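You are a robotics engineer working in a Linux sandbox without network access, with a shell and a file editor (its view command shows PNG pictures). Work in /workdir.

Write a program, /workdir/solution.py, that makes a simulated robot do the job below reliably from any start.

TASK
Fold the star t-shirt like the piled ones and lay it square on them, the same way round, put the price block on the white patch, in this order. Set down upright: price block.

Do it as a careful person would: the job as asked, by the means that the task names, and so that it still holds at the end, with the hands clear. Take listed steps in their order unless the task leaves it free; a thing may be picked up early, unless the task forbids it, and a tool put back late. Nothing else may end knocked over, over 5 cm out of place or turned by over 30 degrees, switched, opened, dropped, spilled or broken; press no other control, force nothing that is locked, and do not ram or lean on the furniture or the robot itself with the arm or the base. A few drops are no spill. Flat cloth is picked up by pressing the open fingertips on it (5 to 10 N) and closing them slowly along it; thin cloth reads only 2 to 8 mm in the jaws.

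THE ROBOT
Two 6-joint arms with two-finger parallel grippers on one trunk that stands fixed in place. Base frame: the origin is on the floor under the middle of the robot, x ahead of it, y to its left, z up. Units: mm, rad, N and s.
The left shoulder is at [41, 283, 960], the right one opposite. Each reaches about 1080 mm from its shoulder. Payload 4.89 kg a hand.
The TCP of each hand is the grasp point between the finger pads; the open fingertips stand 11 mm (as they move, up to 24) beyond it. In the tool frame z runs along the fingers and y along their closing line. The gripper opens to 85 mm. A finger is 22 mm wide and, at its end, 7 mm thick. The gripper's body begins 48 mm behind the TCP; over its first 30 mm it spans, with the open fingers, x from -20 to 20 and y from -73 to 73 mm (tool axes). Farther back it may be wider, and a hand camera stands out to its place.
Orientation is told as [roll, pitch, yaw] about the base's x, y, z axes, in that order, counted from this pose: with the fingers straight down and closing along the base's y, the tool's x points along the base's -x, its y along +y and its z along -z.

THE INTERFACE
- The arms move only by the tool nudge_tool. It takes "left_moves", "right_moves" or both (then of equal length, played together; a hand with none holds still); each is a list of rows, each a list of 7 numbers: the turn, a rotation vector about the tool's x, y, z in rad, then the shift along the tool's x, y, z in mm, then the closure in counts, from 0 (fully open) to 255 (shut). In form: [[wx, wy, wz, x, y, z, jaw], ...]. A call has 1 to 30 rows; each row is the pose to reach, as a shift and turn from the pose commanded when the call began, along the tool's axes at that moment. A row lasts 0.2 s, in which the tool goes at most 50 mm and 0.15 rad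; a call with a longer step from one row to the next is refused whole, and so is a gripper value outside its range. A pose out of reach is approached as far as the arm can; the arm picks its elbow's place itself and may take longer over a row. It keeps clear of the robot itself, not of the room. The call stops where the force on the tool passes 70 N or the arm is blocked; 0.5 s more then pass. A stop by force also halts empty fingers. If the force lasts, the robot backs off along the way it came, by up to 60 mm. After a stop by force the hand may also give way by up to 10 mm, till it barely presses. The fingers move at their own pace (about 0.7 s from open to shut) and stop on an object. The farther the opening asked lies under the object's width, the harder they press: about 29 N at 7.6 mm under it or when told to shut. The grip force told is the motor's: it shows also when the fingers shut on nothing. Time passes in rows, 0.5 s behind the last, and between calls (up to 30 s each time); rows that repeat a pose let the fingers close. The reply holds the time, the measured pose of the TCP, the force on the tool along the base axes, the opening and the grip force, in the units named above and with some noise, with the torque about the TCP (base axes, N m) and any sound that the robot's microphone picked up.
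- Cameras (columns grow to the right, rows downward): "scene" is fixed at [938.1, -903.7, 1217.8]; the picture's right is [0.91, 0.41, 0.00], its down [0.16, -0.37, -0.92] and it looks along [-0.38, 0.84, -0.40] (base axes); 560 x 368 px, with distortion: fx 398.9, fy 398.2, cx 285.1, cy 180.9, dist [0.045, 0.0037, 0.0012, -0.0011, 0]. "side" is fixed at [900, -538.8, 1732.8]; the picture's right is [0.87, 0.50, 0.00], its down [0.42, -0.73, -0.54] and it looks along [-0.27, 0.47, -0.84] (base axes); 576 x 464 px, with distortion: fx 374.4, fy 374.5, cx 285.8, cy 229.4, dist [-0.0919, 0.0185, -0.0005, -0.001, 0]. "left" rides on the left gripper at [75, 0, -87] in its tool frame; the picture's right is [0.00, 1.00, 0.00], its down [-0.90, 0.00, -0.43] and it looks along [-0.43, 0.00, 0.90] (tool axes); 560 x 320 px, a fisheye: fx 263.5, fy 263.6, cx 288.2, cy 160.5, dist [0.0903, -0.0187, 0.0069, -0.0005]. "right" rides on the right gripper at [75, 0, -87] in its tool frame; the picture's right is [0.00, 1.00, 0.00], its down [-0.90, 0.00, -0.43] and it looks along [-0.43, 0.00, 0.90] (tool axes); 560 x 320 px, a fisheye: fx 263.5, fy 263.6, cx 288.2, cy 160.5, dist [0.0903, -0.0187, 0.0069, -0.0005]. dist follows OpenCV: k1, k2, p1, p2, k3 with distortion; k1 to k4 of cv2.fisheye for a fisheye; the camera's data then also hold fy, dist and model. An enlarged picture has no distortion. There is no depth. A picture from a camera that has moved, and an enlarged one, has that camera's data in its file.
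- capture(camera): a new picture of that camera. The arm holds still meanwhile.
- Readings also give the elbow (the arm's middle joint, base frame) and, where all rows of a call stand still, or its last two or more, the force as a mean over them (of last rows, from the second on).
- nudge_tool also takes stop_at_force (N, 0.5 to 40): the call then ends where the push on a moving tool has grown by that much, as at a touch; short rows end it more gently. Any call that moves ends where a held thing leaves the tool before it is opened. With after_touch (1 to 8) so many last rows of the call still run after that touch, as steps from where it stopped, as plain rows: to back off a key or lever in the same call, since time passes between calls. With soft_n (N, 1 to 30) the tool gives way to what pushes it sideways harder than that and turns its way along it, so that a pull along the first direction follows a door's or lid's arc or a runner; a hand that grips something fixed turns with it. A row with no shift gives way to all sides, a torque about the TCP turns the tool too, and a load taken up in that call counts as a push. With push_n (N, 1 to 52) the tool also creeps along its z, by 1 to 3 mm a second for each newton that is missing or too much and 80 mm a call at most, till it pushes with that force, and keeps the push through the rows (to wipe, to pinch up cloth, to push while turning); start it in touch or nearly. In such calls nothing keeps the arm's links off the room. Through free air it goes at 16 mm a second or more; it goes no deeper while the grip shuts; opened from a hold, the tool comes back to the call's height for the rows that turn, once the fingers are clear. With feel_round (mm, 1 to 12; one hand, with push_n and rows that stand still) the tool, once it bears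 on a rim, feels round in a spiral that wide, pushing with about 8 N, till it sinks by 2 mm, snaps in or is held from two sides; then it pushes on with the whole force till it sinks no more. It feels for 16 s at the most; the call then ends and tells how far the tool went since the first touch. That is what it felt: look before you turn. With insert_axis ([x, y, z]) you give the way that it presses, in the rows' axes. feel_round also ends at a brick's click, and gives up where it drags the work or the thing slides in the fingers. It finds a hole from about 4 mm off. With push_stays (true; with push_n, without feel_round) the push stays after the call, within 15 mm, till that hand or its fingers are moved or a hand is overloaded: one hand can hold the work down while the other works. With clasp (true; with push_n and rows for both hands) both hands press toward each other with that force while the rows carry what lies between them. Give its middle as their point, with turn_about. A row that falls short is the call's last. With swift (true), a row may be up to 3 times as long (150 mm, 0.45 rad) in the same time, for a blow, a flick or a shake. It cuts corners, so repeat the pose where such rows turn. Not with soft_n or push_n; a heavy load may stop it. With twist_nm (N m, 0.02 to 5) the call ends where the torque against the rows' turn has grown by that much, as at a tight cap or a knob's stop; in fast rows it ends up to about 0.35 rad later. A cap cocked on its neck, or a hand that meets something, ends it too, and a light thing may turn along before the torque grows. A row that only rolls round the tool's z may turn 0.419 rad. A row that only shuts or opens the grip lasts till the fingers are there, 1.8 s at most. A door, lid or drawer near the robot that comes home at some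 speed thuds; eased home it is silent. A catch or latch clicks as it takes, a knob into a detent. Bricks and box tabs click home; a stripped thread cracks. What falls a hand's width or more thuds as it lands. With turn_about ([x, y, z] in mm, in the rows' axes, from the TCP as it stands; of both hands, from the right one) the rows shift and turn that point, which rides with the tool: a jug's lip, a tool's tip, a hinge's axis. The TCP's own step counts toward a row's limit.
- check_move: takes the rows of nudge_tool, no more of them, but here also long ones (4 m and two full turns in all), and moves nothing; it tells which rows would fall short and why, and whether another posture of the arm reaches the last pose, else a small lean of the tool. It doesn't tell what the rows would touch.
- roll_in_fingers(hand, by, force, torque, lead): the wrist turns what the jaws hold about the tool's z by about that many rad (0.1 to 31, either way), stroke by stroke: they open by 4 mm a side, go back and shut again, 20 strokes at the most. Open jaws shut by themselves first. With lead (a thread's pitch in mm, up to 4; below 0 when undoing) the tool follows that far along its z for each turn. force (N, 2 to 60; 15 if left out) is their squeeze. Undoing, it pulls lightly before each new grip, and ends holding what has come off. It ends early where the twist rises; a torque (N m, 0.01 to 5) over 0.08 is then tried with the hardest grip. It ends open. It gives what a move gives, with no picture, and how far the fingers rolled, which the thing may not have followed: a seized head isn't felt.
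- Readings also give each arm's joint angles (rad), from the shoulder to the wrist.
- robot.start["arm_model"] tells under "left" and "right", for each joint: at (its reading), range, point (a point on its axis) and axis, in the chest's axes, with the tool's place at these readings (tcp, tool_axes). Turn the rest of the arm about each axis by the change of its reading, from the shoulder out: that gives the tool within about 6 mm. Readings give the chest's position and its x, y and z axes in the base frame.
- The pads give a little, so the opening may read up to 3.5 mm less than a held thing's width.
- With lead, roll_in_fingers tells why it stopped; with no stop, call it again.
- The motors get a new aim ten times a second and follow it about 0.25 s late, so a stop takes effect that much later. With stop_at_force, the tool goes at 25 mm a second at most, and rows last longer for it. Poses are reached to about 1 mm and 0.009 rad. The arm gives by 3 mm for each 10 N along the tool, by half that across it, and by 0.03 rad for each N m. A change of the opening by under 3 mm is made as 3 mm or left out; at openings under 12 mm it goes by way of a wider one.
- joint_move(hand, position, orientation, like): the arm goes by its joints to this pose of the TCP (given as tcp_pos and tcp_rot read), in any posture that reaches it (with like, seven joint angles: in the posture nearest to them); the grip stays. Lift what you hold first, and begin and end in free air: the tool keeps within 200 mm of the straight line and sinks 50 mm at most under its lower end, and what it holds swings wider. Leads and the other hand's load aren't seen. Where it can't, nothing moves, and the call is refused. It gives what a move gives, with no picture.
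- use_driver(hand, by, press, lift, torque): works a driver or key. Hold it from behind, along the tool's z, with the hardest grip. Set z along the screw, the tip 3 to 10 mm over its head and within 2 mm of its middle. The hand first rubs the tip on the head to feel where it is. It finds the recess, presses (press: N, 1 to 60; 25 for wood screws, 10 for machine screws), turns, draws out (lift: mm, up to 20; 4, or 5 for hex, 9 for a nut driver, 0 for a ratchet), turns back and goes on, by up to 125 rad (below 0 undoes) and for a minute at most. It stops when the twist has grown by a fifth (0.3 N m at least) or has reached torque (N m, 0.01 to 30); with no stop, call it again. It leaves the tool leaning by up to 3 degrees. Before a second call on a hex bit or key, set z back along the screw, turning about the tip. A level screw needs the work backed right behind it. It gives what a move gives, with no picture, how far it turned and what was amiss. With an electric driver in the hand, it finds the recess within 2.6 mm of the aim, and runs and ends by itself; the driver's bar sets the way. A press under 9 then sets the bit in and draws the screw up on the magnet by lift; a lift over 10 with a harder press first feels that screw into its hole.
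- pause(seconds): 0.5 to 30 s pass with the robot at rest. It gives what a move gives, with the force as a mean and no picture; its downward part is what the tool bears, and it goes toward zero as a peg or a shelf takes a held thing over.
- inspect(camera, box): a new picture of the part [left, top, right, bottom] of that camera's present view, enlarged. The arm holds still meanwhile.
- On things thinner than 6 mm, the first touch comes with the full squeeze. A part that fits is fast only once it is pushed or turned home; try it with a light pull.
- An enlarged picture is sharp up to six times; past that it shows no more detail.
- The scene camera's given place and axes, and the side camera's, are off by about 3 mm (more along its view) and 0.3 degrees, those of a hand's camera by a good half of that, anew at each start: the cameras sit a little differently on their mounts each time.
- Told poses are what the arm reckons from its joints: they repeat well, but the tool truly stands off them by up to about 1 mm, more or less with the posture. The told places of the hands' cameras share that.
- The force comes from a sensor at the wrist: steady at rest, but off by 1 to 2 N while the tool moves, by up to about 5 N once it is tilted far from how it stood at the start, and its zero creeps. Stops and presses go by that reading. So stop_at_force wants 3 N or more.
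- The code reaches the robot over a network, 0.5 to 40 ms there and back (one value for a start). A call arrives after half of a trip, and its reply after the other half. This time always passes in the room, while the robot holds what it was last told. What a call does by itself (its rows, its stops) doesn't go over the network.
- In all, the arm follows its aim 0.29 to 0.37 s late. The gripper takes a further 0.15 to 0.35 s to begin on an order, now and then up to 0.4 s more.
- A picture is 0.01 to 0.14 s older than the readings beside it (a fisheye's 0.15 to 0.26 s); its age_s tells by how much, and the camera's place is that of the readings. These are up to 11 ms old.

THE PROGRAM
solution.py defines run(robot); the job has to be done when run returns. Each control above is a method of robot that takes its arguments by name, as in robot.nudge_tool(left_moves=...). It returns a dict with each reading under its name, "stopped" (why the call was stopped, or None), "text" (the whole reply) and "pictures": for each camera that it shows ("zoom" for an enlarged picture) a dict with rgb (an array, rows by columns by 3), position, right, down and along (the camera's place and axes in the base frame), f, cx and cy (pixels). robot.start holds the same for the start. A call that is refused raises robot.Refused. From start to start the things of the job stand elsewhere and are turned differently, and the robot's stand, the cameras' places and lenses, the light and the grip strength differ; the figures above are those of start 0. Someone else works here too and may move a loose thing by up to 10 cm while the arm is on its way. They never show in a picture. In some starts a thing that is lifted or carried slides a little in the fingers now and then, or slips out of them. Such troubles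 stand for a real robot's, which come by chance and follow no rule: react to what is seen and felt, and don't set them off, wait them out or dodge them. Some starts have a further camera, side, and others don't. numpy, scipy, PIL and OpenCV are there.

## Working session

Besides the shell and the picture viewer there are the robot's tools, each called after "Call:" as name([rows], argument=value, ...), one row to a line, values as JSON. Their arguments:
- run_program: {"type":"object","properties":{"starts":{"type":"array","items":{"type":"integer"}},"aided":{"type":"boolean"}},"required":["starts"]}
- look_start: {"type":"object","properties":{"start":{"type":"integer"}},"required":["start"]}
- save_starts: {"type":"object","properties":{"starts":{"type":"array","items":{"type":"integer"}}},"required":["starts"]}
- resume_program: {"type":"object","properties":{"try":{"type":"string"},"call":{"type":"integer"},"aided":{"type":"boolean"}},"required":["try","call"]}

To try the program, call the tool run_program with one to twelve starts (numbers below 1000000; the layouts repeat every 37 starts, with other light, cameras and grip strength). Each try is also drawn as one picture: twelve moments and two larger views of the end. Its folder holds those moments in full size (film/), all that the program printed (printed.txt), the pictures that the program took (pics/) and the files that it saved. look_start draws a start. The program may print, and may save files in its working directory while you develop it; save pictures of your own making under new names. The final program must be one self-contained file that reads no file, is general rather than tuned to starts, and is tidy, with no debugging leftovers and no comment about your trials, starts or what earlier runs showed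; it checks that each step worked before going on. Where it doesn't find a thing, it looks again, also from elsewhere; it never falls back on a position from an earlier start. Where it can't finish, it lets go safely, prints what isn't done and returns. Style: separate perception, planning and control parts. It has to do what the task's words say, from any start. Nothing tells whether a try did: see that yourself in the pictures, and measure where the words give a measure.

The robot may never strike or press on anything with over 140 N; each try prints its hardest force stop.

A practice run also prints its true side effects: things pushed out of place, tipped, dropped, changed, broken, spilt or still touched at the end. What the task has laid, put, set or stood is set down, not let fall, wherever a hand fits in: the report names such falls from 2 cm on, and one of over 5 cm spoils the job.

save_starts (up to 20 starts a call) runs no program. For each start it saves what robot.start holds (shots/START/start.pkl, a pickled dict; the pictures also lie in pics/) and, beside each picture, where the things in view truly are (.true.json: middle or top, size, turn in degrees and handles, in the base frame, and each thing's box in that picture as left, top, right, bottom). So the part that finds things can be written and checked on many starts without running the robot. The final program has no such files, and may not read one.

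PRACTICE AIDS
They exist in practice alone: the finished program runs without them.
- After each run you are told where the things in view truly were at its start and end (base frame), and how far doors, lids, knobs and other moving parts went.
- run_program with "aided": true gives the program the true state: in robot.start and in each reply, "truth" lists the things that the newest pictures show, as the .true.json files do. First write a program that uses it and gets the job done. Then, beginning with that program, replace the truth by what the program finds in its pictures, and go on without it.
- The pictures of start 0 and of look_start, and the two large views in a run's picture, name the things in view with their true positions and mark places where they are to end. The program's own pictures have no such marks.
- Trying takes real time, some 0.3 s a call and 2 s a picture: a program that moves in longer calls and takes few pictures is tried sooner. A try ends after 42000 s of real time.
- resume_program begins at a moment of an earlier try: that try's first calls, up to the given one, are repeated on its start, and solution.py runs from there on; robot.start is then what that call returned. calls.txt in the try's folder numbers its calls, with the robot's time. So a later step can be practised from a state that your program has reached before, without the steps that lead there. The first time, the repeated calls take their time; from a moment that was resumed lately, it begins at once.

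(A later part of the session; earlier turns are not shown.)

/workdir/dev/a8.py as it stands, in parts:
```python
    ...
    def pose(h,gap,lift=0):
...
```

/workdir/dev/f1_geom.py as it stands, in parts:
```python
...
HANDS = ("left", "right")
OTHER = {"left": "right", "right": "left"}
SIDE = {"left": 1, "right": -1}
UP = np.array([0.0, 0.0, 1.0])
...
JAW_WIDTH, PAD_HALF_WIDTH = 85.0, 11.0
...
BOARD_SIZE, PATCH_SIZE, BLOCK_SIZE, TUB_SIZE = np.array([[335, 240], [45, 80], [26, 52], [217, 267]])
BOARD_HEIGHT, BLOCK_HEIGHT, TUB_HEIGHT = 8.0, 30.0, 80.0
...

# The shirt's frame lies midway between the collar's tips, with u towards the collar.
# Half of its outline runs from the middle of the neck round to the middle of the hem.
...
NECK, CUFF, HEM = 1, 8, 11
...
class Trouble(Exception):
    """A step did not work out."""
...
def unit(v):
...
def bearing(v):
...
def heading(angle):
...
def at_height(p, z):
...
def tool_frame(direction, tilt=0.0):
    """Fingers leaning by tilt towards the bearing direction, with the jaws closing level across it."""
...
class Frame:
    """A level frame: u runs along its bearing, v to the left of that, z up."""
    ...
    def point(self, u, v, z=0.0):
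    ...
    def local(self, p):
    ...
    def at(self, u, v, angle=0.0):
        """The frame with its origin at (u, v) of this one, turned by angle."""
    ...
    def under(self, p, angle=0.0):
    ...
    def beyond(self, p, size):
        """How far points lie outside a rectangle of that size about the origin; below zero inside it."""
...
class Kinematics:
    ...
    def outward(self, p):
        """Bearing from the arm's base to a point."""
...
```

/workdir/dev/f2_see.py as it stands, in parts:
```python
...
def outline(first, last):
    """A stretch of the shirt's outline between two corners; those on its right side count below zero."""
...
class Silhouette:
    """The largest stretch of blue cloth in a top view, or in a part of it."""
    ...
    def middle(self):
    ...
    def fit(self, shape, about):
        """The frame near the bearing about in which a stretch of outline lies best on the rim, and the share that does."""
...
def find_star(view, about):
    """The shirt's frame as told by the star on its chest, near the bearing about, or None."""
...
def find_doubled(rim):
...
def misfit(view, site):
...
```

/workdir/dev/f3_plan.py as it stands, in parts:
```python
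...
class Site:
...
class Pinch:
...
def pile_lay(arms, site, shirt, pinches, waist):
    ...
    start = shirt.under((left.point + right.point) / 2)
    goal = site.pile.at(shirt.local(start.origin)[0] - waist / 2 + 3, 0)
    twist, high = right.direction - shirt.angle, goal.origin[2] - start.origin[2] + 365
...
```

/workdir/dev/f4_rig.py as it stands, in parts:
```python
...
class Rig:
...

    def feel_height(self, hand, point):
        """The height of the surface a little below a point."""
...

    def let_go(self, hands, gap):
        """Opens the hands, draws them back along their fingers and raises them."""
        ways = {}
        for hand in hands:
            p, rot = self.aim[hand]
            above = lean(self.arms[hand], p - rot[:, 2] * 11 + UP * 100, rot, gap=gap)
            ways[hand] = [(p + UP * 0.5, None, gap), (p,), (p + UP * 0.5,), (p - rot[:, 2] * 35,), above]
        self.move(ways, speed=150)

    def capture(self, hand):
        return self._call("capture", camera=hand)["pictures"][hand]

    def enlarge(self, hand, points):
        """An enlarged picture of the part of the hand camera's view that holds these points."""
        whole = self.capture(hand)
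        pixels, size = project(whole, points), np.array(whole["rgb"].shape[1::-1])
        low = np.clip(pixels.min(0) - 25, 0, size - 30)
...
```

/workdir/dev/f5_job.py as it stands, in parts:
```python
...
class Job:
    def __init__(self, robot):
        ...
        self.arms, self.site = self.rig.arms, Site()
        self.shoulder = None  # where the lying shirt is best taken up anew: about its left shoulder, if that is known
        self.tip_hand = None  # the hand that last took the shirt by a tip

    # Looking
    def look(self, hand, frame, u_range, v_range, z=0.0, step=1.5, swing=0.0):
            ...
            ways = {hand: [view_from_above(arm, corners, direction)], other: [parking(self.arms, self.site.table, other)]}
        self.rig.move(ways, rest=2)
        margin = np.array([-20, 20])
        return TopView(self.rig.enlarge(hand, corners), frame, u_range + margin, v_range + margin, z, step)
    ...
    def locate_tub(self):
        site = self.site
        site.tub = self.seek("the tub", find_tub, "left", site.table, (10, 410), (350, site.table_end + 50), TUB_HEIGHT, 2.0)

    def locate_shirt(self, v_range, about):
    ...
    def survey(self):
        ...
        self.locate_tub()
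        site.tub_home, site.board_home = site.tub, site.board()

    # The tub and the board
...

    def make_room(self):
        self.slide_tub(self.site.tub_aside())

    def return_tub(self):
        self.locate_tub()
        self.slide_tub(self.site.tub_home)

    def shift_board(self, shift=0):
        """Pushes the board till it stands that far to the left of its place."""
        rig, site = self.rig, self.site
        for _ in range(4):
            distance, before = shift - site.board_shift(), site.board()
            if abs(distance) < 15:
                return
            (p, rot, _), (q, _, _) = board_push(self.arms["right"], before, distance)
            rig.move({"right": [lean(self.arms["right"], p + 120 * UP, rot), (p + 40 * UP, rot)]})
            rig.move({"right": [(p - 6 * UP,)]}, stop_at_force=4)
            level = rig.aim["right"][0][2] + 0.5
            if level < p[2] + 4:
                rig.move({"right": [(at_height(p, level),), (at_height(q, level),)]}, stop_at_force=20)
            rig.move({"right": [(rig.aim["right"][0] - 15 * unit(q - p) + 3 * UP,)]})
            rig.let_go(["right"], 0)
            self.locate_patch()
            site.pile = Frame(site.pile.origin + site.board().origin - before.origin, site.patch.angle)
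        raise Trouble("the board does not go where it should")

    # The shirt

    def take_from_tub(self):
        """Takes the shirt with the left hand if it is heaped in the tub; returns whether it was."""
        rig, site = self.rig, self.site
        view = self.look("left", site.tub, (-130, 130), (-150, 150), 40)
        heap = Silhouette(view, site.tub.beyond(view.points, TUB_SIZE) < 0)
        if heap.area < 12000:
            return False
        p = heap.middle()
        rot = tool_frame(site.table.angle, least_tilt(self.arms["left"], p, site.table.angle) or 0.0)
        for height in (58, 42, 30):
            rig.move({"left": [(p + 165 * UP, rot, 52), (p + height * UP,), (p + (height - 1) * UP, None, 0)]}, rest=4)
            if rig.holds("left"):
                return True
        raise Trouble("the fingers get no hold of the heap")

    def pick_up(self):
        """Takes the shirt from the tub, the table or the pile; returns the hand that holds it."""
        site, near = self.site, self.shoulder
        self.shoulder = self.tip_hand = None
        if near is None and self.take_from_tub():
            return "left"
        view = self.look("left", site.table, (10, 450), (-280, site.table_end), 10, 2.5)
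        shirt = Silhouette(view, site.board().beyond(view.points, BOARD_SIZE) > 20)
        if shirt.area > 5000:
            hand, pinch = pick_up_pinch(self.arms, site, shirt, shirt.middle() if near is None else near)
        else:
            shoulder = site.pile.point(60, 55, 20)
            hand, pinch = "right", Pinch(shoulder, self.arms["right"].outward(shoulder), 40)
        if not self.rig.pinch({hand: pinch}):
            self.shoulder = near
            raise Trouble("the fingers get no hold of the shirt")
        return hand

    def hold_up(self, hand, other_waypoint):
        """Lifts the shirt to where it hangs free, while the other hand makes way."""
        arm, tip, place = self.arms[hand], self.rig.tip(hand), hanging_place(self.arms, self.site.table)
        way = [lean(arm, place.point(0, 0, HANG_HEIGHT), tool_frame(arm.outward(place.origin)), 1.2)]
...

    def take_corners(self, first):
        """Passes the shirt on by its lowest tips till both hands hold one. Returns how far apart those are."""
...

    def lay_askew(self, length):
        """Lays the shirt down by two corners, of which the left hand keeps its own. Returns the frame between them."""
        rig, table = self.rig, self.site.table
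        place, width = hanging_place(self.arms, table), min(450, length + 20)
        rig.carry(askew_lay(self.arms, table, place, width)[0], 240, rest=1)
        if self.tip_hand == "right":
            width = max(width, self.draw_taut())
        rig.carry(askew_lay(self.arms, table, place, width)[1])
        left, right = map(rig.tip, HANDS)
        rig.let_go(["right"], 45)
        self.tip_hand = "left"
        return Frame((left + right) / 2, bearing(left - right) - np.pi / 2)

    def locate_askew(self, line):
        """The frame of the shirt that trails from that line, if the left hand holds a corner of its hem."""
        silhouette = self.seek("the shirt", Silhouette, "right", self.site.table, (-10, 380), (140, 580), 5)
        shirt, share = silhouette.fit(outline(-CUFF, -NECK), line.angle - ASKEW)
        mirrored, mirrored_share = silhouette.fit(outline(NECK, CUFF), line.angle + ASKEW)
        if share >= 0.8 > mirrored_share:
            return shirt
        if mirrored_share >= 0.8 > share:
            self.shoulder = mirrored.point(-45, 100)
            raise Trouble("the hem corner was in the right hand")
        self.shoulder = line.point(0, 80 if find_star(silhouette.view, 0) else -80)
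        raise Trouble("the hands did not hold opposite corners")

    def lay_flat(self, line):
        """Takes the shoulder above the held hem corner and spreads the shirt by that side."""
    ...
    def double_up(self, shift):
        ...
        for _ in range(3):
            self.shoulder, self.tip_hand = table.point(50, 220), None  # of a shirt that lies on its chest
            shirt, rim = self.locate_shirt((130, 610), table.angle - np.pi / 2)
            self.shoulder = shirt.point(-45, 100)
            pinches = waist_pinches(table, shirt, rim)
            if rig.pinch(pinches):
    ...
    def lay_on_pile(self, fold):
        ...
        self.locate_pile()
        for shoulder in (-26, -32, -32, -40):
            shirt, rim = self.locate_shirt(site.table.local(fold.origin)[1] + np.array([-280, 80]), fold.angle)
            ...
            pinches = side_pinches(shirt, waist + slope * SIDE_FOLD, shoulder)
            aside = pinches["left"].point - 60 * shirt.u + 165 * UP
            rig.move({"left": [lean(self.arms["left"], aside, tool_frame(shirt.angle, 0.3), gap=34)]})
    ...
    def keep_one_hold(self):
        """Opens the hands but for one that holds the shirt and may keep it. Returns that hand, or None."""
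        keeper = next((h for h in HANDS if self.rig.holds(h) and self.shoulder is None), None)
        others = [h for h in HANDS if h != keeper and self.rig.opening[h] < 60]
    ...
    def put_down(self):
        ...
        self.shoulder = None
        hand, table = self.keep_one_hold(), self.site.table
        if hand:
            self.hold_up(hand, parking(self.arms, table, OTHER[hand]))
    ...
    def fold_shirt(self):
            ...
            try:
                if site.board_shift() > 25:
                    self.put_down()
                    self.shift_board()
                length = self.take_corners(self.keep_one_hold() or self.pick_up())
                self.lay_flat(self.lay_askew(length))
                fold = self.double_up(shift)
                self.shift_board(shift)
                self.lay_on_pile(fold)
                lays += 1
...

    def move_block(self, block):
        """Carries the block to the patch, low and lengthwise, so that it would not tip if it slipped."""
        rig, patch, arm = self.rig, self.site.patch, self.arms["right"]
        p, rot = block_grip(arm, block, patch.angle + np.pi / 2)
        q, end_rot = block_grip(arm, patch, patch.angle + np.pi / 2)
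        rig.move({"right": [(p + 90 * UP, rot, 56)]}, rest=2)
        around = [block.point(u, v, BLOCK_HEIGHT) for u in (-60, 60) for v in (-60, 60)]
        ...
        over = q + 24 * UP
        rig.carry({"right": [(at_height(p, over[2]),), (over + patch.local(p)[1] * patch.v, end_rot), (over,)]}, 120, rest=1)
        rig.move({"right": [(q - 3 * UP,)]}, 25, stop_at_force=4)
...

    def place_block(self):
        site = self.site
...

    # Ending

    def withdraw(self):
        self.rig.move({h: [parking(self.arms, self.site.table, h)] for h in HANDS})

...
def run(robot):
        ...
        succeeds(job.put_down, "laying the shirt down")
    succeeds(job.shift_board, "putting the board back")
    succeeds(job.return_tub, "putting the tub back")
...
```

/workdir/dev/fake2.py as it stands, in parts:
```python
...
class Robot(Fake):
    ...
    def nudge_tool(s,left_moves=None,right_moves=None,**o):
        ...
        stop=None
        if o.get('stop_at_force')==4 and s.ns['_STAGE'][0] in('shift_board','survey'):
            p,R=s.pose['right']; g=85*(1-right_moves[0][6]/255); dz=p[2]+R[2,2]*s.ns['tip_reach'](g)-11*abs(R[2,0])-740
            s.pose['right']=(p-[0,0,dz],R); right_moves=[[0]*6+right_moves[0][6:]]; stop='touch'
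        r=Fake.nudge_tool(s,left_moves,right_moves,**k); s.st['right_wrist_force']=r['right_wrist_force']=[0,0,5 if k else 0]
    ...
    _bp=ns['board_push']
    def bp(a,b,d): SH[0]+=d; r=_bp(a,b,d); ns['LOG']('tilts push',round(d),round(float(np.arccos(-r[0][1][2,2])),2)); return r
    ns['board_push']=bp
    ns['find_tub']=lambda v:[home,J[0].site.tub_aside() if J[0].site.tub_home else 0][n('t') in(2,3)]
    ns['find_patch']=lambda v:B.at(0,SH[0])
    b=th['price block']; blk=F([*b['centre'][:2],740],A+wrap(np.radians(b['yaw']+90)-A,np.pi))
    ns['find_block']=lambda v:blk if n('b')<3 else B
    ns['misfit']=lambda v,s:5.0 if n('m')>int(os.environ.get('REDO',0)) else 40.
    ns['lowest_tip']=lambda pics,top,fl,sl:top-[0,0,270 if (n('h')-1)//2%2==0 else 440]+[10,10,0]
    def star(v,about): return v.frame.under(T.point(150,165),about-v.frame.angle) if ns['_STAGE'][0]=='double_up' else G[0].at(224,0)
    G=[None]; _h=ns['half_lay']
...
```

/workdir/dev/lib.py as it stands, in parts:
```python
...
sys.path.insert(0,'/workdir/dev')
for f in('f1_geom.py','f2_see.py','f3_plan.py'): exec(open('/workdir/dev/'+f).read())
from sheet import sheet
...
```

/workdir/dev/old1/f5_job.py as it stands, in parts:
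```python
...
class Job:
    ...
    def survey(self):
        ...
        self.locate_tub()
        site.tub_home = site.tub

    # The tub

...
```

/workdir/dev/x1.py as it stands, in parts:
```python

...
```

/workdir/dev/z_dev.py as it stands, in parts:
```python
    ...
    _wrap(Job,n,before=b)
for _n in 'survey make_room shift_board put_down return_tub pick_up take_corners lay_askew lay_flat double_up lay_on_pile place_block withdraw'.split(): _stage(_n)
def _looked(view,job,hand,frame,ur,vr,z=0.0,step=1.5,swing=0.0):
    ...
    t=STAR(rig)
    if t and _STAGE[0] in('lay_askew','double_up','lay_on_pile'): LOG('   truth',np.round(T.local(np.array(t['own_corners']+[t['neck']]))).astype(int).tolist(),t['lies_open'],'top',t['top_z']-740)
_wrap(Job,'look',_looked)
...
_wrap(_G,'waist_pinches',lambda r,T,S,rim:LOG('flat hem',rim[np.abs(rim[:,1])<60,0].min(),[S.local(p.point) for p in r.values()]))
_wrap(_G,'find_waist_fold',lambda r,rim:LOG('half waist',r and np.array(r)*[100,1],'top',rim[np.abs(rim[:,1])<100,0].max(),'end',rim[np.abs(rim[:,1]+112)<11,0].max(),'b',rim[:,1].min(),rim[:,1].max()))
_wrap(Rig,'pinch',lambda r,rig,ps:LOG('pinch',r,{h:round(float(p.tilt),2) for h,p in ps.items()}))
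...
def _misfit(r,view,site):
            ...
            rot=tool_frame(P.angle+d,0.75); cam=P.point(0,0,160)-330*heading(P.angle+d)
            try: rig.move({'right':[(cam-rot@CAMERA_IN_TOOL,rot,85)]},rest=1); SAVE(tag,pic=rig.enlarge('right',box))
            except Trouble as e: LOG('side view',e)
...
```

```bash
cd /workdir/dev; python3 - <<'EOF'
def sub(f,a,b,n=1):
    s=open(f).read(); assert s.count(a)==n,(f,a,s.count(a)); open(f,'w').write(s.replace(a,b))
def between(f,a,b,new):
    s=open(f).read(); i=s.index(a); j=s.index(b,i); open(f,'w').write(s[:i]+new+s[j:])
sub('f3_plan.py','- waist / 2 + 3, 0)','- waist / 2 + 5, 0)')
# control
sub('f4_rig.py','''    def feel_height(self''','''    def make_way(self, ways, **pace):
        """A move of empty hands, which go one after the other if they would get in each other's way."""
        if len(ways) < 2 or self.is_clear(ways):
            self.move(ways, **pace)
            return
        for hand in HANDS[::-1] if self.is_clear({"right": ways["right"]}) else HANDS:
            self.move({hand: ways[hand]}, **pace)

    def feel_height(self''')
between('f4_rig.py','    def let_go(','    def capture(','''    def let_go(self, hands, gap):
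        """Opens the hands, draws them back along their fingers and raises them as far as there is room."""
        back, up = {}, {}
        for hand in hands:
            p, rot = self.aim[hand]
            back[hand] = [(p + UP * 0.5, None, gap), (p,), (p + UP * 0.5,), (p - rot[:, 2] * 35,)]
            up[hand] = [lean(self.arms[hand], p - rot[:, 2] * 11 + UP * 100, rot, gap=gap)]
        if self.is_clear({h: back[h] + up[h] for h in hands}):
            self.move({h: back[h] + up[h] for h in hands}, speed=150)
            return
        self.move(back, speed=150)
        for hand in HANDS[::-1]:
            if hand in hands and self.is_clear({hand: up[hand]}):
                self.move({hand: up[hand]}, speed=150)

''')
# job
f='f5_job.py'
sub(f,'''        self.shoulder = None  # where the lying shirt is best taken up anew: about its left shoulder, if that is known
''','''        self.regrip = None  # the hand and the point by which the lying shirt is best taken up anew, if that is known
''')
sub(f,'''        self.rig.move(ways, rest=2)
        margin''','''        self.rig.make_way(ways, rest=2)
        margin''')
sub(f,'''        site.tub = self.seek("the tub", find_tub, "left", site.table, (10, 410), (350, site.table_end + 50), TUB_HEIGHT, 2.0)
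''','''        v_range = site.table_end - 510, site.table_end + 50
        site.tub = self.seek("the tub", find_tub, "left", site.table, (10, 410), v_range, TUB_HEIGHT, 2.0)
''')
sub(f,'''        site.tub_home, site.board_home = site.tub, site.board()
''','''        site.tub_home = site.tub
        site.board_home = site.board_aside = site.board()
''')
between(f,'    def make_room(','    # The shirt','''    def return_tub(self):
        self.locate_tub()
        self.slide_tub(self.site.tub_home)

    def slide_board(self, goal):
        """Pushes the board along the table till it stands abreast of a frame."""
        rig, site = self.rig, self.site
        for _ in range(4):
            distance, before = site.board_to(goal), site.board()
            if abs(distance) < 15:
                return
            hand, rot, p, q = board_push(self.arms, before, distance)
            rig.make_way({hand: [lean(self.arms[hand], p + 120 * UP, rot), (p + 40 * UP, rot)],
                          OTHER[hand]: [parking(self.arms, site.table, OTHER[hand])]})
            rig.move({hand: [(p - 6 * UP,)]}, stop_at_force=4)
            level = rig.aim[hand][0][2] + 0.5
            if level < p[2] + 4:
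                rig.move({hand: [(at_height(p, level),), (at_height(q, level),)]}, stop_at_force=20)
            rig.move({hand: [(rig.aim[hand][0] - 15 * unit(q - p) + 3 * UP,)]})
            rig.let_go([hand], 0)
            site.patch = Frame(site.patch.origin + (rig.aim[hand][0] - p) @ site.table.v * site.table.v, site.patch.angle)
            self.locate_patch()
            site.pile = Frame(site.pile.origin + site.board().origin - before.origin, site.patch.angle)
        raise Trouble("the board does not go where it should")

    def return_board(self):
        self.slide_board(self.site.board_home)

    def make_room(self):
        """Slides the tub aside, and the board too if the right arm needs that. The block then rides on the board."""
        site = self.site
        room = needed_room(self.arms["right"], site)
        self.slide_tub(site.tub_aside())
        if room:
            self.place_block(beside=-78)
            site.board_aside = site.board_home.under(site.board_home.origin - room * site.table.v)
            self.slide_board(site.board_aside)
            site.table, site.table_end = site.table.at(0, -room), site.table_end + room

''')
between(f,'    def pick_up(','    def hold_up(','''    def pick_up(self):
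        """Takes the shirt from the tub, the table or the pile; returns the hand that holds it."""
        site, regrip = self.site, self.regrip
        self.regrip = self.tip_hand = None
        if regrip is None and self.take_from_tub():
            return "left"
        view = self.look("left", site.table, (10, 450), (-280, site.table_end), 10, 2.5)
        shirt = Silhouette(view, site.board().beyond(view.points, BOARD_SIZE) > 20)
        if shirt.area > 5000:
            hand, pinch = pick_up_pinch(self.arms, site, shirt, *(regrip or ("left", shirt.middle())))
        else:
            shoulder = site.pile.point(60, 55, 20)
            hand, pinch = "right", Pinch(shoulder, self.arms["right"].outward(shoulder), 40)
        if hand == "right":
            self.rig.move({"left": [parking(self.arms, site.table, "left")]})
        if not self.rig.pinch({hand: pinch}):
            self.regrip = regrip
            raise Trouble("the fingers get no hold of the shirt")
        return hand

''')
between(f,'    def take_corners(','    def lay_askew(','''    def take_corners(self, holder):
        """Passes the shirt on by its lowest tips till both hands hold one, the left hand last. Returns their distance."""
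        rig, table = self.rig, self.site.table
        place = hanging_place(self.arms, table)
        self.hold_up(holder, parking(self.arms, table, OTHER[holder]))
        while True:
            by_tip, taker = holder == self.tip_hand, OTHER[holder]
            length = self.take_lowest(taker)
            if by_tip and taker == "left":
                return length
            rig.carry(way_through(self.arms, [(abreast(place, 0, 420, 0.8 * min(length, 400)), 0.9)]), 240)
            p = rig.aim[holder][0]
            rig.move({holder: [(p + UP, None, JAW_WIDTH)]}, rest=2)
            self.hold_up(taker, (p - 220 * heading(self.arms[holder].outward(place.origin)) + 40 * SIDE[holder] * table.v,))
            holder = taker

''')
between(f,'    def lay_askew(','    def lay_flat(','''    def lay_askew(self, length):
        """Lays the shirt down by two corners, of which the left hand keeps its own. Returns the frame between them."""
        rig, table = self.rig, self.site.table
        spread, lay = askew_lay(self.arms, table, hanging_place(self.arms, table), min(450, length + 20))
        rig.carry(spread, 240, rest=1)
        rig.carry(lay)
        left, right = map(rig.tip, HANDS)
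        rig.let_go(["right"], 45)
        return Frame((left + right) / 2, bearing(left - right) - np.pi / 2)

    def locate_askew(self, line):
        """The frame of the shirt that trails from that line, if it lies chest up with its hem in the left hand."""
        silhouette = self.seek("the shirt", Silhouette, "right", self.site.table, (-10, 380), (140, 580), 5)
        chest_up = find_star(silhouette.view, 0) is not None
        shirt, share = silhouette.fit(outline(-CUFF, -NECK), line.angle - ASKEW)
        mirrored, mirrored_share = silhouette.fit(outline(NECK, CUFF), line.angle + ASKEW)
        if (share < 0.8) == (mirrored_share < 0.8):
            shirt = line.at(45, 0)
        elif share < 0.8:
            shirt = mirrored
        elif chest_up:
            return shirt
        self.regrip = shoulder_grip(shirt, chest_up)
        raise Trouble("it does not hang by the right corners")

''')
sub(f,'''            self.shoulder, self.tip_hand = table.point(50, 220), None  # of a shirt that lies on its chest
            shirt, rim = self.locate_shirt((130, 610), table.angle - np.pi / 2)
            self.shoulder = shirt.point(-45, 100)
''','''            self.regrip, self.tip_hand = shoulder_grip(table.at(165, 165, -np.pi / 2)), None
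            shirt, rim = self.locate_shirt((130, 610), table.angle - np.pi / 2)
            self.regrip = belly_grip(shirt, -290)
''')
sub(f,'''                self.shoulder = None
                ways = rig.first_clear(half_lay''','''                self.regrip = None
                ways = rig.first_clear(half_lay''')
between(f,'        for shoulder in (-26, -32, -32, -40):','            aside = pinches','''        for inset in (10, 18, 26, 26):
            shirt, rim = self.locate_shirt(site.table.local(fold.origin)[1] + np.array([-280, 80]), fold.angle)
            found, self.regrip = find_doubled(rim), belly_grip(shirt, -190)
            if found is None:
                raise Trouble("it is not evenly doubled")
            waist, open_end = found
            pinches = side_pinches(shirt, waist, np.clip(open_end - inset, -65, -16 - inset))
''')
sub(f,'''        self.shoulder = None
        rise, carry''','''        self.regrip = None
        rise, carry''')
sub(f,'and self.shoulder is None), None)','and self.regrip is None), None)')
sub(f,'''        self.shoulder = None
        hand, table = self.keep_one_hold(), self.site.table
''','''        hand, table = self.keep_one_hold(), self.site.table
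''')
sub(f,'''                if site.board_shift() > 25:
                    self.put_down()
                    self.shift_board()
''','''                if site.board_to(site.board_aside) < -25:
                    self.put_down()
                    self.slide_board(site.board_aside)
''')
sub(f,'''                self.shift_board(shift)
''','''                self.slide_board(site.board_aside.at(0, shift))
''')
between(f,'    def move_block(','        p, rot = block_grip(arm, block','''    def move_block(self, block, spot):
        """Carries the block to a spot, low and lengthwise, so that it would not tip if it slipped."""
        rig, arm = self.rig, self.arms["right"]
''')
sub(f,'''        p, rot = block_grip(arm, block, patch.angle + np.pi / 2)
        q, end_rot = block_grip(arm, patch, patch.angle + np.pi / 2)
''','''        p, rot = block_grip(arm, block, spot.angle + np.pi / 2)
        q, end_rot = block_grip(arm, spot, spot.angle + np.pi / 2)
''')
sub(f,'over + patch.local(p)[1] * patch.v','over + spot.local(p)[1] * spot.v')
between(f,'    def place_block(','    # Ending','''    def place_block(self, beside=0):
        """Stands the block on the patch, or on the board that far to the left of it."""
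        site = self.site
        self.locate_patch()
        spot, abreast_of_patch = site.patch.at(0, beside), site.table.at(0, site.table.local(site.patch.origin)[1])
        for _ in range(6):
            block = site.on_support(
                self.seek("the price block", find_block, "right", abreast_of_patch, (0, 300), (-320, 110), BLOCK_HEIGHT + 4))
            if stands_within(block, spot):
                return
            try:
                self.move_block(block, spot)
            except Trouble as trouble:
                print(f"The price block: {trouble}.")
            self.set_down_block()
        raise Trouble("the price block does not come to stand in its place")

''')
sub(f,'        self.rig.move({h: [parking(self.arms, self.site.table, h)] for h in HANDS})','        self.rig.make_way({h: [parking(self.arms, self.site.table, h)] for h in HANDS})')
sub(f,'succeeds(job.shift_board,','succeeds(job.return_board,')
# dev
sub('z_dev.py',"survey make_room shift_board put_down","survey make_room slide_board put_down")
sub('z_dev.py',"""_wrap(_G,'find_waist_fold',lambda r,rim:LOG('half waist',r and np.array(r)*[100,1],""","""_wrap(_G,'find_doubled',lambda r,rim:LOG('half waist',r and np.array(r),""")
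sub('z_dev.py',"in('lay_askew','double_up','lay_on_pile')","in('lay_flat','double_up','lay_on_pile')")
s=open('fake2.py').read().replace("'shift_board'","'slide_board'")
s=s.replace("p,R=s.pose['right']; g=85*(1-right_moves[0][6]/255);","h='right' if right_moves else 'left'; m=right_moves or left_moves; p,R=s.pose[h]; g=85*(1-m[0][6]/255);").replace("s.pose['right']=(p-[0,0,dz],R); right_moves=[[0]*6+right_moves[0][6:]];","s.pose[h]=(p-[0,0,dz],R); m[:]=[[0]*6+m[0][6:]];")
s=s.replace("np.arccos(-r[0][1][2,2])),2)); return r","np.arccos(-r[1][2,2])),2),r[0][0]); return r")
s=s.replace("ns['find_block']=lambda v:blk if n('b')<3 else B","BL=[blk]; ns['find_block']=lambda v:BL[0] if BL[0] is blk else B.at(0,SH[0]+BL[0]); _mb=ns['Job'].move_block\n    def mb(j,b,spot): _mb(j,b,spot); BL[0]=B.local(spot.origin)[1]-SH[0]\n    ns['Job'].move_block=mb")
s=s.replace("v.frame.under(T.point(150,165),about-v.frame.angle) if ns['_STAGE'][0]=='double_up' else","v.frame.under(J[0].site.table.point(150,165),about-v.frame.angle) if ns['_STAGE'][0] in('double_up','lay_flat') else")
s=s.replace("ns['find_tub']=lambda v:[home,J[0].site.tub_aside() if J[0].site.tub_home else 0][n('t') in(2,3)]","ns['find_tub']=lambda v:[home,J[0].site.tub_aside() if J[0].site.tub_home else 0][n('t') in(2,3)]")
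open('fake2.py','w').write(s)
EOF
grep -n "shoulder" f5_job.py; ./build.sh f1_geom.py f2_see.py f3_plan.py f4_rig.py f5_job.py z_dev.py x1.py; python3 fake2.py 12 8 32 18 4 29 1 | sed -E "s/'left': //g; s/'right': //g"
```

```text
186:            shoulder = site.pile.point(60, 55, 20)
187:            hand, pinch = "right", Pinch(shoulder, self.arms["right"].outward(shoulder), 40)
273:        self.regrip = shoulder_grip(shirt, chest_up)
277:        """Takes the shoulder above the held hem corner and spreads the shirt by that side."""
281:            shoulder = Pinch(shirt.point(-66 - inset, -145, 2), wrap(shirt.angle + np.pi), 30 + inset, apart=1)
282:            if rig.pinch({"right": shoulder}):
286:            raise Trouble("the fingers get no hold of the shoulder")
288:                                                "right": (rig.tip("right"), tool_frame(shoulder.direction, shoulder.tilt))})
297:            self.regrip, self.tip_hand = shoulder_grip(table.at(165, 165, -np.pi / 2)), None
built
12 t 219.1 cpu 6 bad 0 [] ['push -150 0.2 l', "{0.21}", "{0.33}", "{0.3, 0.48}", 'fold [186.0, 290.0] 0.0', "{0.3, 0.55}", "{0.3, 0.3}", 'push 150 0.2 r'] [] 
8 t 46.2 cpu 1 bad 0 [] [] ['Not done: folding the shirt, as the right arm does not reach enough of the table.', 'Not done: placing the price block, which comes after the shirt.'] 
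32 t 45.6 cpu 1 bad 0 [] [] ['Not done: folding the shirt, as the right arm does not reach enough of the table.', 'Not done: placing the price block, which comes after the shirt.'] 
18 t 181.7 cpu 9 bad 1 [(93.9, 'near', 1)] ["{0.48}", "{0.62, 0.65}", 'fold [186.0, 439.0] -0.15', "{0.35, 0.6}", "{0.5, 0.47}"] [] 
4 t 207.6 cpu 4 bad 2 [(149.0, 'near', 12), (151.7, 'near', -16)] ["{0.2}", "{0.1, 0.0}", 'fold [186.0, 440.0] 0.0', 'push 60 0.2 r', "{0.3, 0.25}", "{0.74, 0.3}", 'push -60 0.2 r'] [] 
29 t 203.3 cpu 6 bad 0 [] ["{0.28}", "{0.39, 0.24}", 'fold [186.0, 480.0] 0.0', 'push 80 0.2 r', "{0.36, 0.5}", "{0.7, 0.42}", 'push -80 0.21 r'] [] 
1 t 203.1 cpu 7 bad 0 [] ["{0.2}", "{0.4, 0.2}", 'fold [186.0, 520.0] 0.0', 'push 100 0.2 r', "{0.37, 0.4}", "{0.7, 0.38}", 'push -100 0.19 r'] [] 
```

```bash
cd /workdir/dev; cat > x1.py <<'EOF'

def EXPERIMENT():
    global PASSES, LAYS
    PASSES, LAYS = 5, 2
    L=START()%37; mode='A' if L in(0,9,23) else 'B' if L in(2,6,10) else 'C' if L in(11,16) else 'D'
    once=[True]
    def first():
        r=once[0]; once[0]=False; return r
    def cap(s,rig,control,**k): pass
    def cap_before(rig,control,**k):
        if rig.state['t']>400 and _STAGE[0] in('pick_up','double_up'): raise RuntimeError('cap')
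    _wrap(Rig,'_call',before=cap_before)
    if mode=='A':
        f=_G['find_doubled']; _G['find_doubled']=lambda rim:None if first() else f(rim)
    if mode=='B':
        g=_G['misfit']; _G['misfit']=lambda v,s:g(v,s)+(40 if first() else 0)
    if mode=='C':
        def drop(job,hand):
            if first(): job.rig.move({OTHER[hand]:[(None,None,60)]},rest=5)
        _wrap(Job,'take_lowest',before=drop)
    if mode=='D':
        def pat(r,job):
            rig,P=job.rig,job.site.pile; arm=job.arms['right']
            for u,v in(-80,-55),(-80,0),(-80,55),(0,65),(0,-65):
                p,rot,_=lean(arm,P.point(u,v,60),tool_frame(P.angle),gap=40.); rig.move({'right':[(p,rot,40)]})
                rig.move({'right':[(p-60*UP,)]},stop_at_force=6); LOG('pat',rig.tip('right')[2]-P.origin[2]); rig.move({'right':[(p,)]})
            job.seek("the pile", lambda view: misfit(view, job.site), "right", P, (-140, 140), (-120, 120), 25)
        _wrap(Job,'fold_shirt',after=pat)
EOF
./build.sh f1_geom.py f2_see.py f3_plan.py f4_rig.py f5_job.py z_dev.py x1.py; (for g in "0 2 3 5 6 7 9 10 11 13 14 15 16 17 19" "20 21 22 23 24 25 26 27 28 30 31 33 34 35 36"; do REDO=1 python3 fake2.py $g > ../tmp/fk_${g%% *}.txt 2>&1 & done; wait); cat ../tmp/fk_{0,20}.txt | sed -E "s/'left': //g; s/'right': //g; s/The shirt is taken up anew: it lies 40 mm off the pile.//; s/bad.*\] \[\"/ /" | awk '{print substr($0,1,140) " ... " substr($0,length($0)-30)}'
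```

```text
built
0 t 327.3 cpu 7  {0.2}", "{0.0, 0.0}", 'fold [186.0, 440.0] 0.0', "{0.3, 0.2}", "{0.5, 0.3}", "{0.2}", "{0.0, 0.0}", 'fold [186.0, 440.0] 0. ... 0.3, 0.2}", "{0.5, 0.3}"] [''] 
2 t 328.7 cpu 7  {0.2}", "{0.0, 0.0}", 'fold [186.0, 440.0] 0.0', "{0.3, 0.25}", "{0.45, 0.3}", "{0.2}", "{0.0, 0.0}", 'fold [186.0, 440.0]  ... 3, 0.25}", "{0.45, 0.3}"] [''] 
3 t 324.7 cpu 8  {0.14}", "{0.0, 0.0}", 'fold [186.0, 440.0] 0.0', "{0.3, 0.1}", "{0.55, 0.3}", "{0.14}", "{0.0, 0.0}", 'fold [186.0, 440.0] ... .3, 0.1}", "{0.55, 0.3}"] [''] 
5 t 325.1 cpu 8  {0.28}", "{0.05, 0.05}", 'fold [186.0, 440.0] 0.0', "{0.3, 0.35}", "{0.46, 0.3}", "{0.28}", "{0.05, 0.05}", 'fold [186.0, 4 ... 3, 0.35}", "{0.46, 0.3}"] [''] 
6 t 326.9 cpu 6  {0.14}", "{0.0, 0.0}", 'fold [186.0, 440.0] 0.0', "{0.3, 0.1}", "{0.3, 0.3}", "{0.14}", "{0.0, 0.0}", 'fold [186.0, 440.0]  ... 0.3, 0.1}", "{0.3, 0.3}"] [''] 
7 t 327.3 cpu 7  {0.28}", "{0.0, 0.1}", 'fold [186.0, 440.0] 0.0', "{0.3, 0.35}", "{0.3, 0.3}", "{0.28}", "{0.0, 0.1}", 'fold [186.0, 440.0] ... .3, 0.35}", "{0.3, 0.3}"] [''] 
9 t 326.9 cpu 6  {0.0}", "{0.0, 0.0}", 'fold [186.0, 440.0] 0.0', "{0.3, 0.0}", "{0.46, 0.3}", "{0.0}", "{0.0, 0.0}", 'fold [186.0, 440.0] 0 ... .3, 0.0}", "{0.46, 0.3}"] [''] 
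10 t 324.9 cpu 6  {0.14}", "{0.0, 0.0}", 'fold [186.0, 440.0] 0.0', "{0.3, 0.1}", "{0.35, 0.3}", "{0.14}", "{0.0, 0.0}", 'fold [186.0, 440.0 ... .3, 0.1}", "{0.35, 0.3}"] [''] 
11 t 329.3 cpu 5  {0.14}", "{0.0, 0.0}", 'fold [186.0, 440.0] 0.0', "{0.3, 0.05}", "{0.3, 0.3}", "{0.14}", "{0.0, 0.0}", 'fold [186.0, 440.0 ... .3, 0.05}", "{0.3, 0.3}"] [''] 
13 t 322.9 cpu 8  {0.28}", "{0.1, 0.15}", 'fold [186.0, 440.0] 0.0', "{0.3, 0.45}", "{0.55, 0.31}", "{0.28}", "{0.1, 0.15}", 'fold [186.0, 4 ... , 0.45}", "{0.55, 0.31}"] [''] 
14 t 367.5 cpu 13  {0.2}", "{0.42, 0.24}", 'fold [186.0, 520.0] 0.0', 'push 100 0.2 r', "{0.37, 0.5}", "{0.89, 0.42}", 'push -100 0.2 r', "{ ... .42}", 'push -100 0.2 r'] [''] 
15 t 329.3 cpu 8  {0.2}", "{0.1, 0.0}", 'fold [186.0, 440.0] 0.0', "{0.3, 0.3}", "{0.85, 0.3}", "{0.2}", "{0.1, 0.0}", 'fold [186.0, 440.0]  ... .3, 0.3}", "{0.85, 0.3}"] [''] 
16 t 327.3 cpu 6  {0.14}", "{0.0, 0.0}", 'fold [186.0, 440.0] 0.0', "{0.3, 0.05}", "{0.4, 0.3}", "{0.14}", "{0.0, 0.0}", 'fold [186.0, 440.0 ... .3, 0.05}", "{0.4, 0.3}"] [''] 
17 t 327.7 cpu 6  {0.28}", "{0.0, 0.05}", 'fold [186.0, 440.0] 0.0', "{0.3, 0.25}", "{0.3, 0.3}", "{0.28}", "{0.0, 0.05}", 'fold [186.0, 440 ... .3, 0.25}", "{0.3, 0.3}"] [''] 
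19 t 326.1 cpu 8  {0.34}", "{0.05, 0.2}", 'fold [186.0, 440.0] 0.0', "{0.3, 0.5}", "{0.4, 0.31}", "{0.34}", "{0.05, 0.2}", 'fold [186.0, 440 ... .3, 0.5}", "{0.4, 0.31}"] [''] 
20 t 366.1 cpu 8  {0.2}", "{0.1, 0.0}", 'fold [186.0, 480.0] 0.0', 'push 80 0.2 r', "{0.3, 0.3}", "{0.73, 0.31}", 'push -80 0.2 r', "{0.2}", ... 0.31}", 'push -80 0.2 r'] [''] 
21 t 367.1 cpu 9  {0.14}", "{0.15, 0.0}", 'fold [186.0, 480.0] 0.0', 'push 100 0.2 r', "{0.32, 0.25}", "{0.85, 0.31}", 'push -100 0.2 r', "{ ... .31}", 'push -100 0.2 r'] [''] 
22 t 367.7 cpu 9  {0.2}", "{0.15, 0.0}", 'fold [186.0, 440.0] 0.0', 'push 60 0.2 r', "{0.32, 0.3}", "{0.74, 0.31}", 'push -60 0.2 r', "{0.2} ... 0.31}", 'push -60 0.2 r'] [''] 
23 t 329.7 cpu 6  {0.14}", "{0.0, 0.0}", 'fold [186.0, 440.0] 0.0', "{0.3, 0.05}", "{0.3, 0.3}", "{0.14}", "{0.0, 0.0}", 'fold [186.0, 440.0 ... .3, 0.05}", "{0.3, 0.3}"] [''] 
24 t 368.5 cpu 9  {0.2}", "{0.15, 0.0}", 'fold [186.0, 440.0] 0.0', 'push 60 0.2 r', "{0.32, 0.3}", "{0.77, 0.31}", 'push -60 0.2 r', "{0.2} ... 0.31}", 'push -60 0.2 r'] [''] 
25 t 327.3 cpu 7  {0.14}", "{0.0, 0.0}", 'fold [186.0, 440.0] 0.0', "{0.3, 0.15}", "{0.42, 0.3}", "{0.14}", "{0.0, 0.0}", 'fold [186.0, 440. ... 3, 0.15}", "{0.42, 0.3}"] [''] 
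26 t 369.3 cpu 8  {0.2}", "{0.1, 0.0}", 'fold [186.0, 440.0] 0.0', 'push 60 0.2 r', "{0.3, 0.3}", "{0.65, 0.31}", 'push -60 0.2 r', "{0.2}", ... 0.31}", 'push -60 0.2 r'] [''] 
27 t 327.1 cpu 6  {0.14}", "{0.0, 0.0}", 'fold [186.0, 440.0] 0.0', "{0.3, 0.0}", "{0.35, 0.3}", "{0.14}", "{0.0, 0.0}", 'fold [186.0, 440.0 ... .3, 0.0}", "{0.35, 0.3}"] [''] 
28 t 334.1 cpu 7  {0.28}", "{0.3, 0.39}", 'fold [186.0, 440.0] 0.0', "{0.3, 0.35}", "{0.3, 0.3}", "{0.28}", "{0.3, 0.39}", 'fold [186.0, 440 ... .3, 0.35}", "{0.3, 0.3}"] [''] 
30 t 368.5 cpu 8  {0.07}", "{0.0, 0.0}", 'fold [186.0, 440.0] 0.0', 'push 60 0.2 r', "{0.3, 0.0}", "{0.41, 0.3}", 'push -60 0.2 r', "{0.07}" ...  0.3}", 'push -60 0.2 r'] [''] 
31 t 325.9 cpu 7  {0.07}", "{0.0, 0.0}", 'fold [186.0, 440.0] 0.0', "{0.3, 0.0}", "{0.42, 0.3}", "{0.07}", "{0.0, 0.0}", 'fold [186.0, 440.0 ... .3, 0.0}", "{0.42, 0.3}"] [''] 
33 t 326.5 cpu 6  {0.14}", "{0.0, 0.0}", 'fold [186.0, 440.0] 0.0', "{0.3, 0.15}", "{0.3, 0.3}", "{0.14}", "{0.0, 0.0}", 'fold [186.0, 440.0 ... .3, 0.15}", "{0.3, 0.3}"] [''] 
34 t 364.1 cpu 12  {0.28}", "{0.42, 0.28}", 'fold [186.0, 480.0] 0.0', 'push 80 0.2 r', "{0.36, 0.55}", "{0.65, 0.46}", 'push -80 0.27 r', " ... .46}", 'push -80 0.27 r'] [''] 
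35 t 327.7 cpu 7  {0.28}", "{0.0, 0.1}", 'fold [186.0, 440.0] 0.0', "{0.3, 0.35}", "{0.3, 0.3}", "{0.28}", "{0.0, 0.1}", 'fold [186.0, 440.0 ... .3, 0.35}", "{0.3, 0.3}"] [''] 
36 t 363.3 cpu 11  {0.28}", "{0.39, 0.24}", 'fold [186.0, 480.0] 0.0', 'push 80 0.2 r', "{0.36, 0.5}", "{0.74, 0.42}", 'push -80 0.21 r', "{ ... .42}", 'push -80 0.21 r'] [''] 
```

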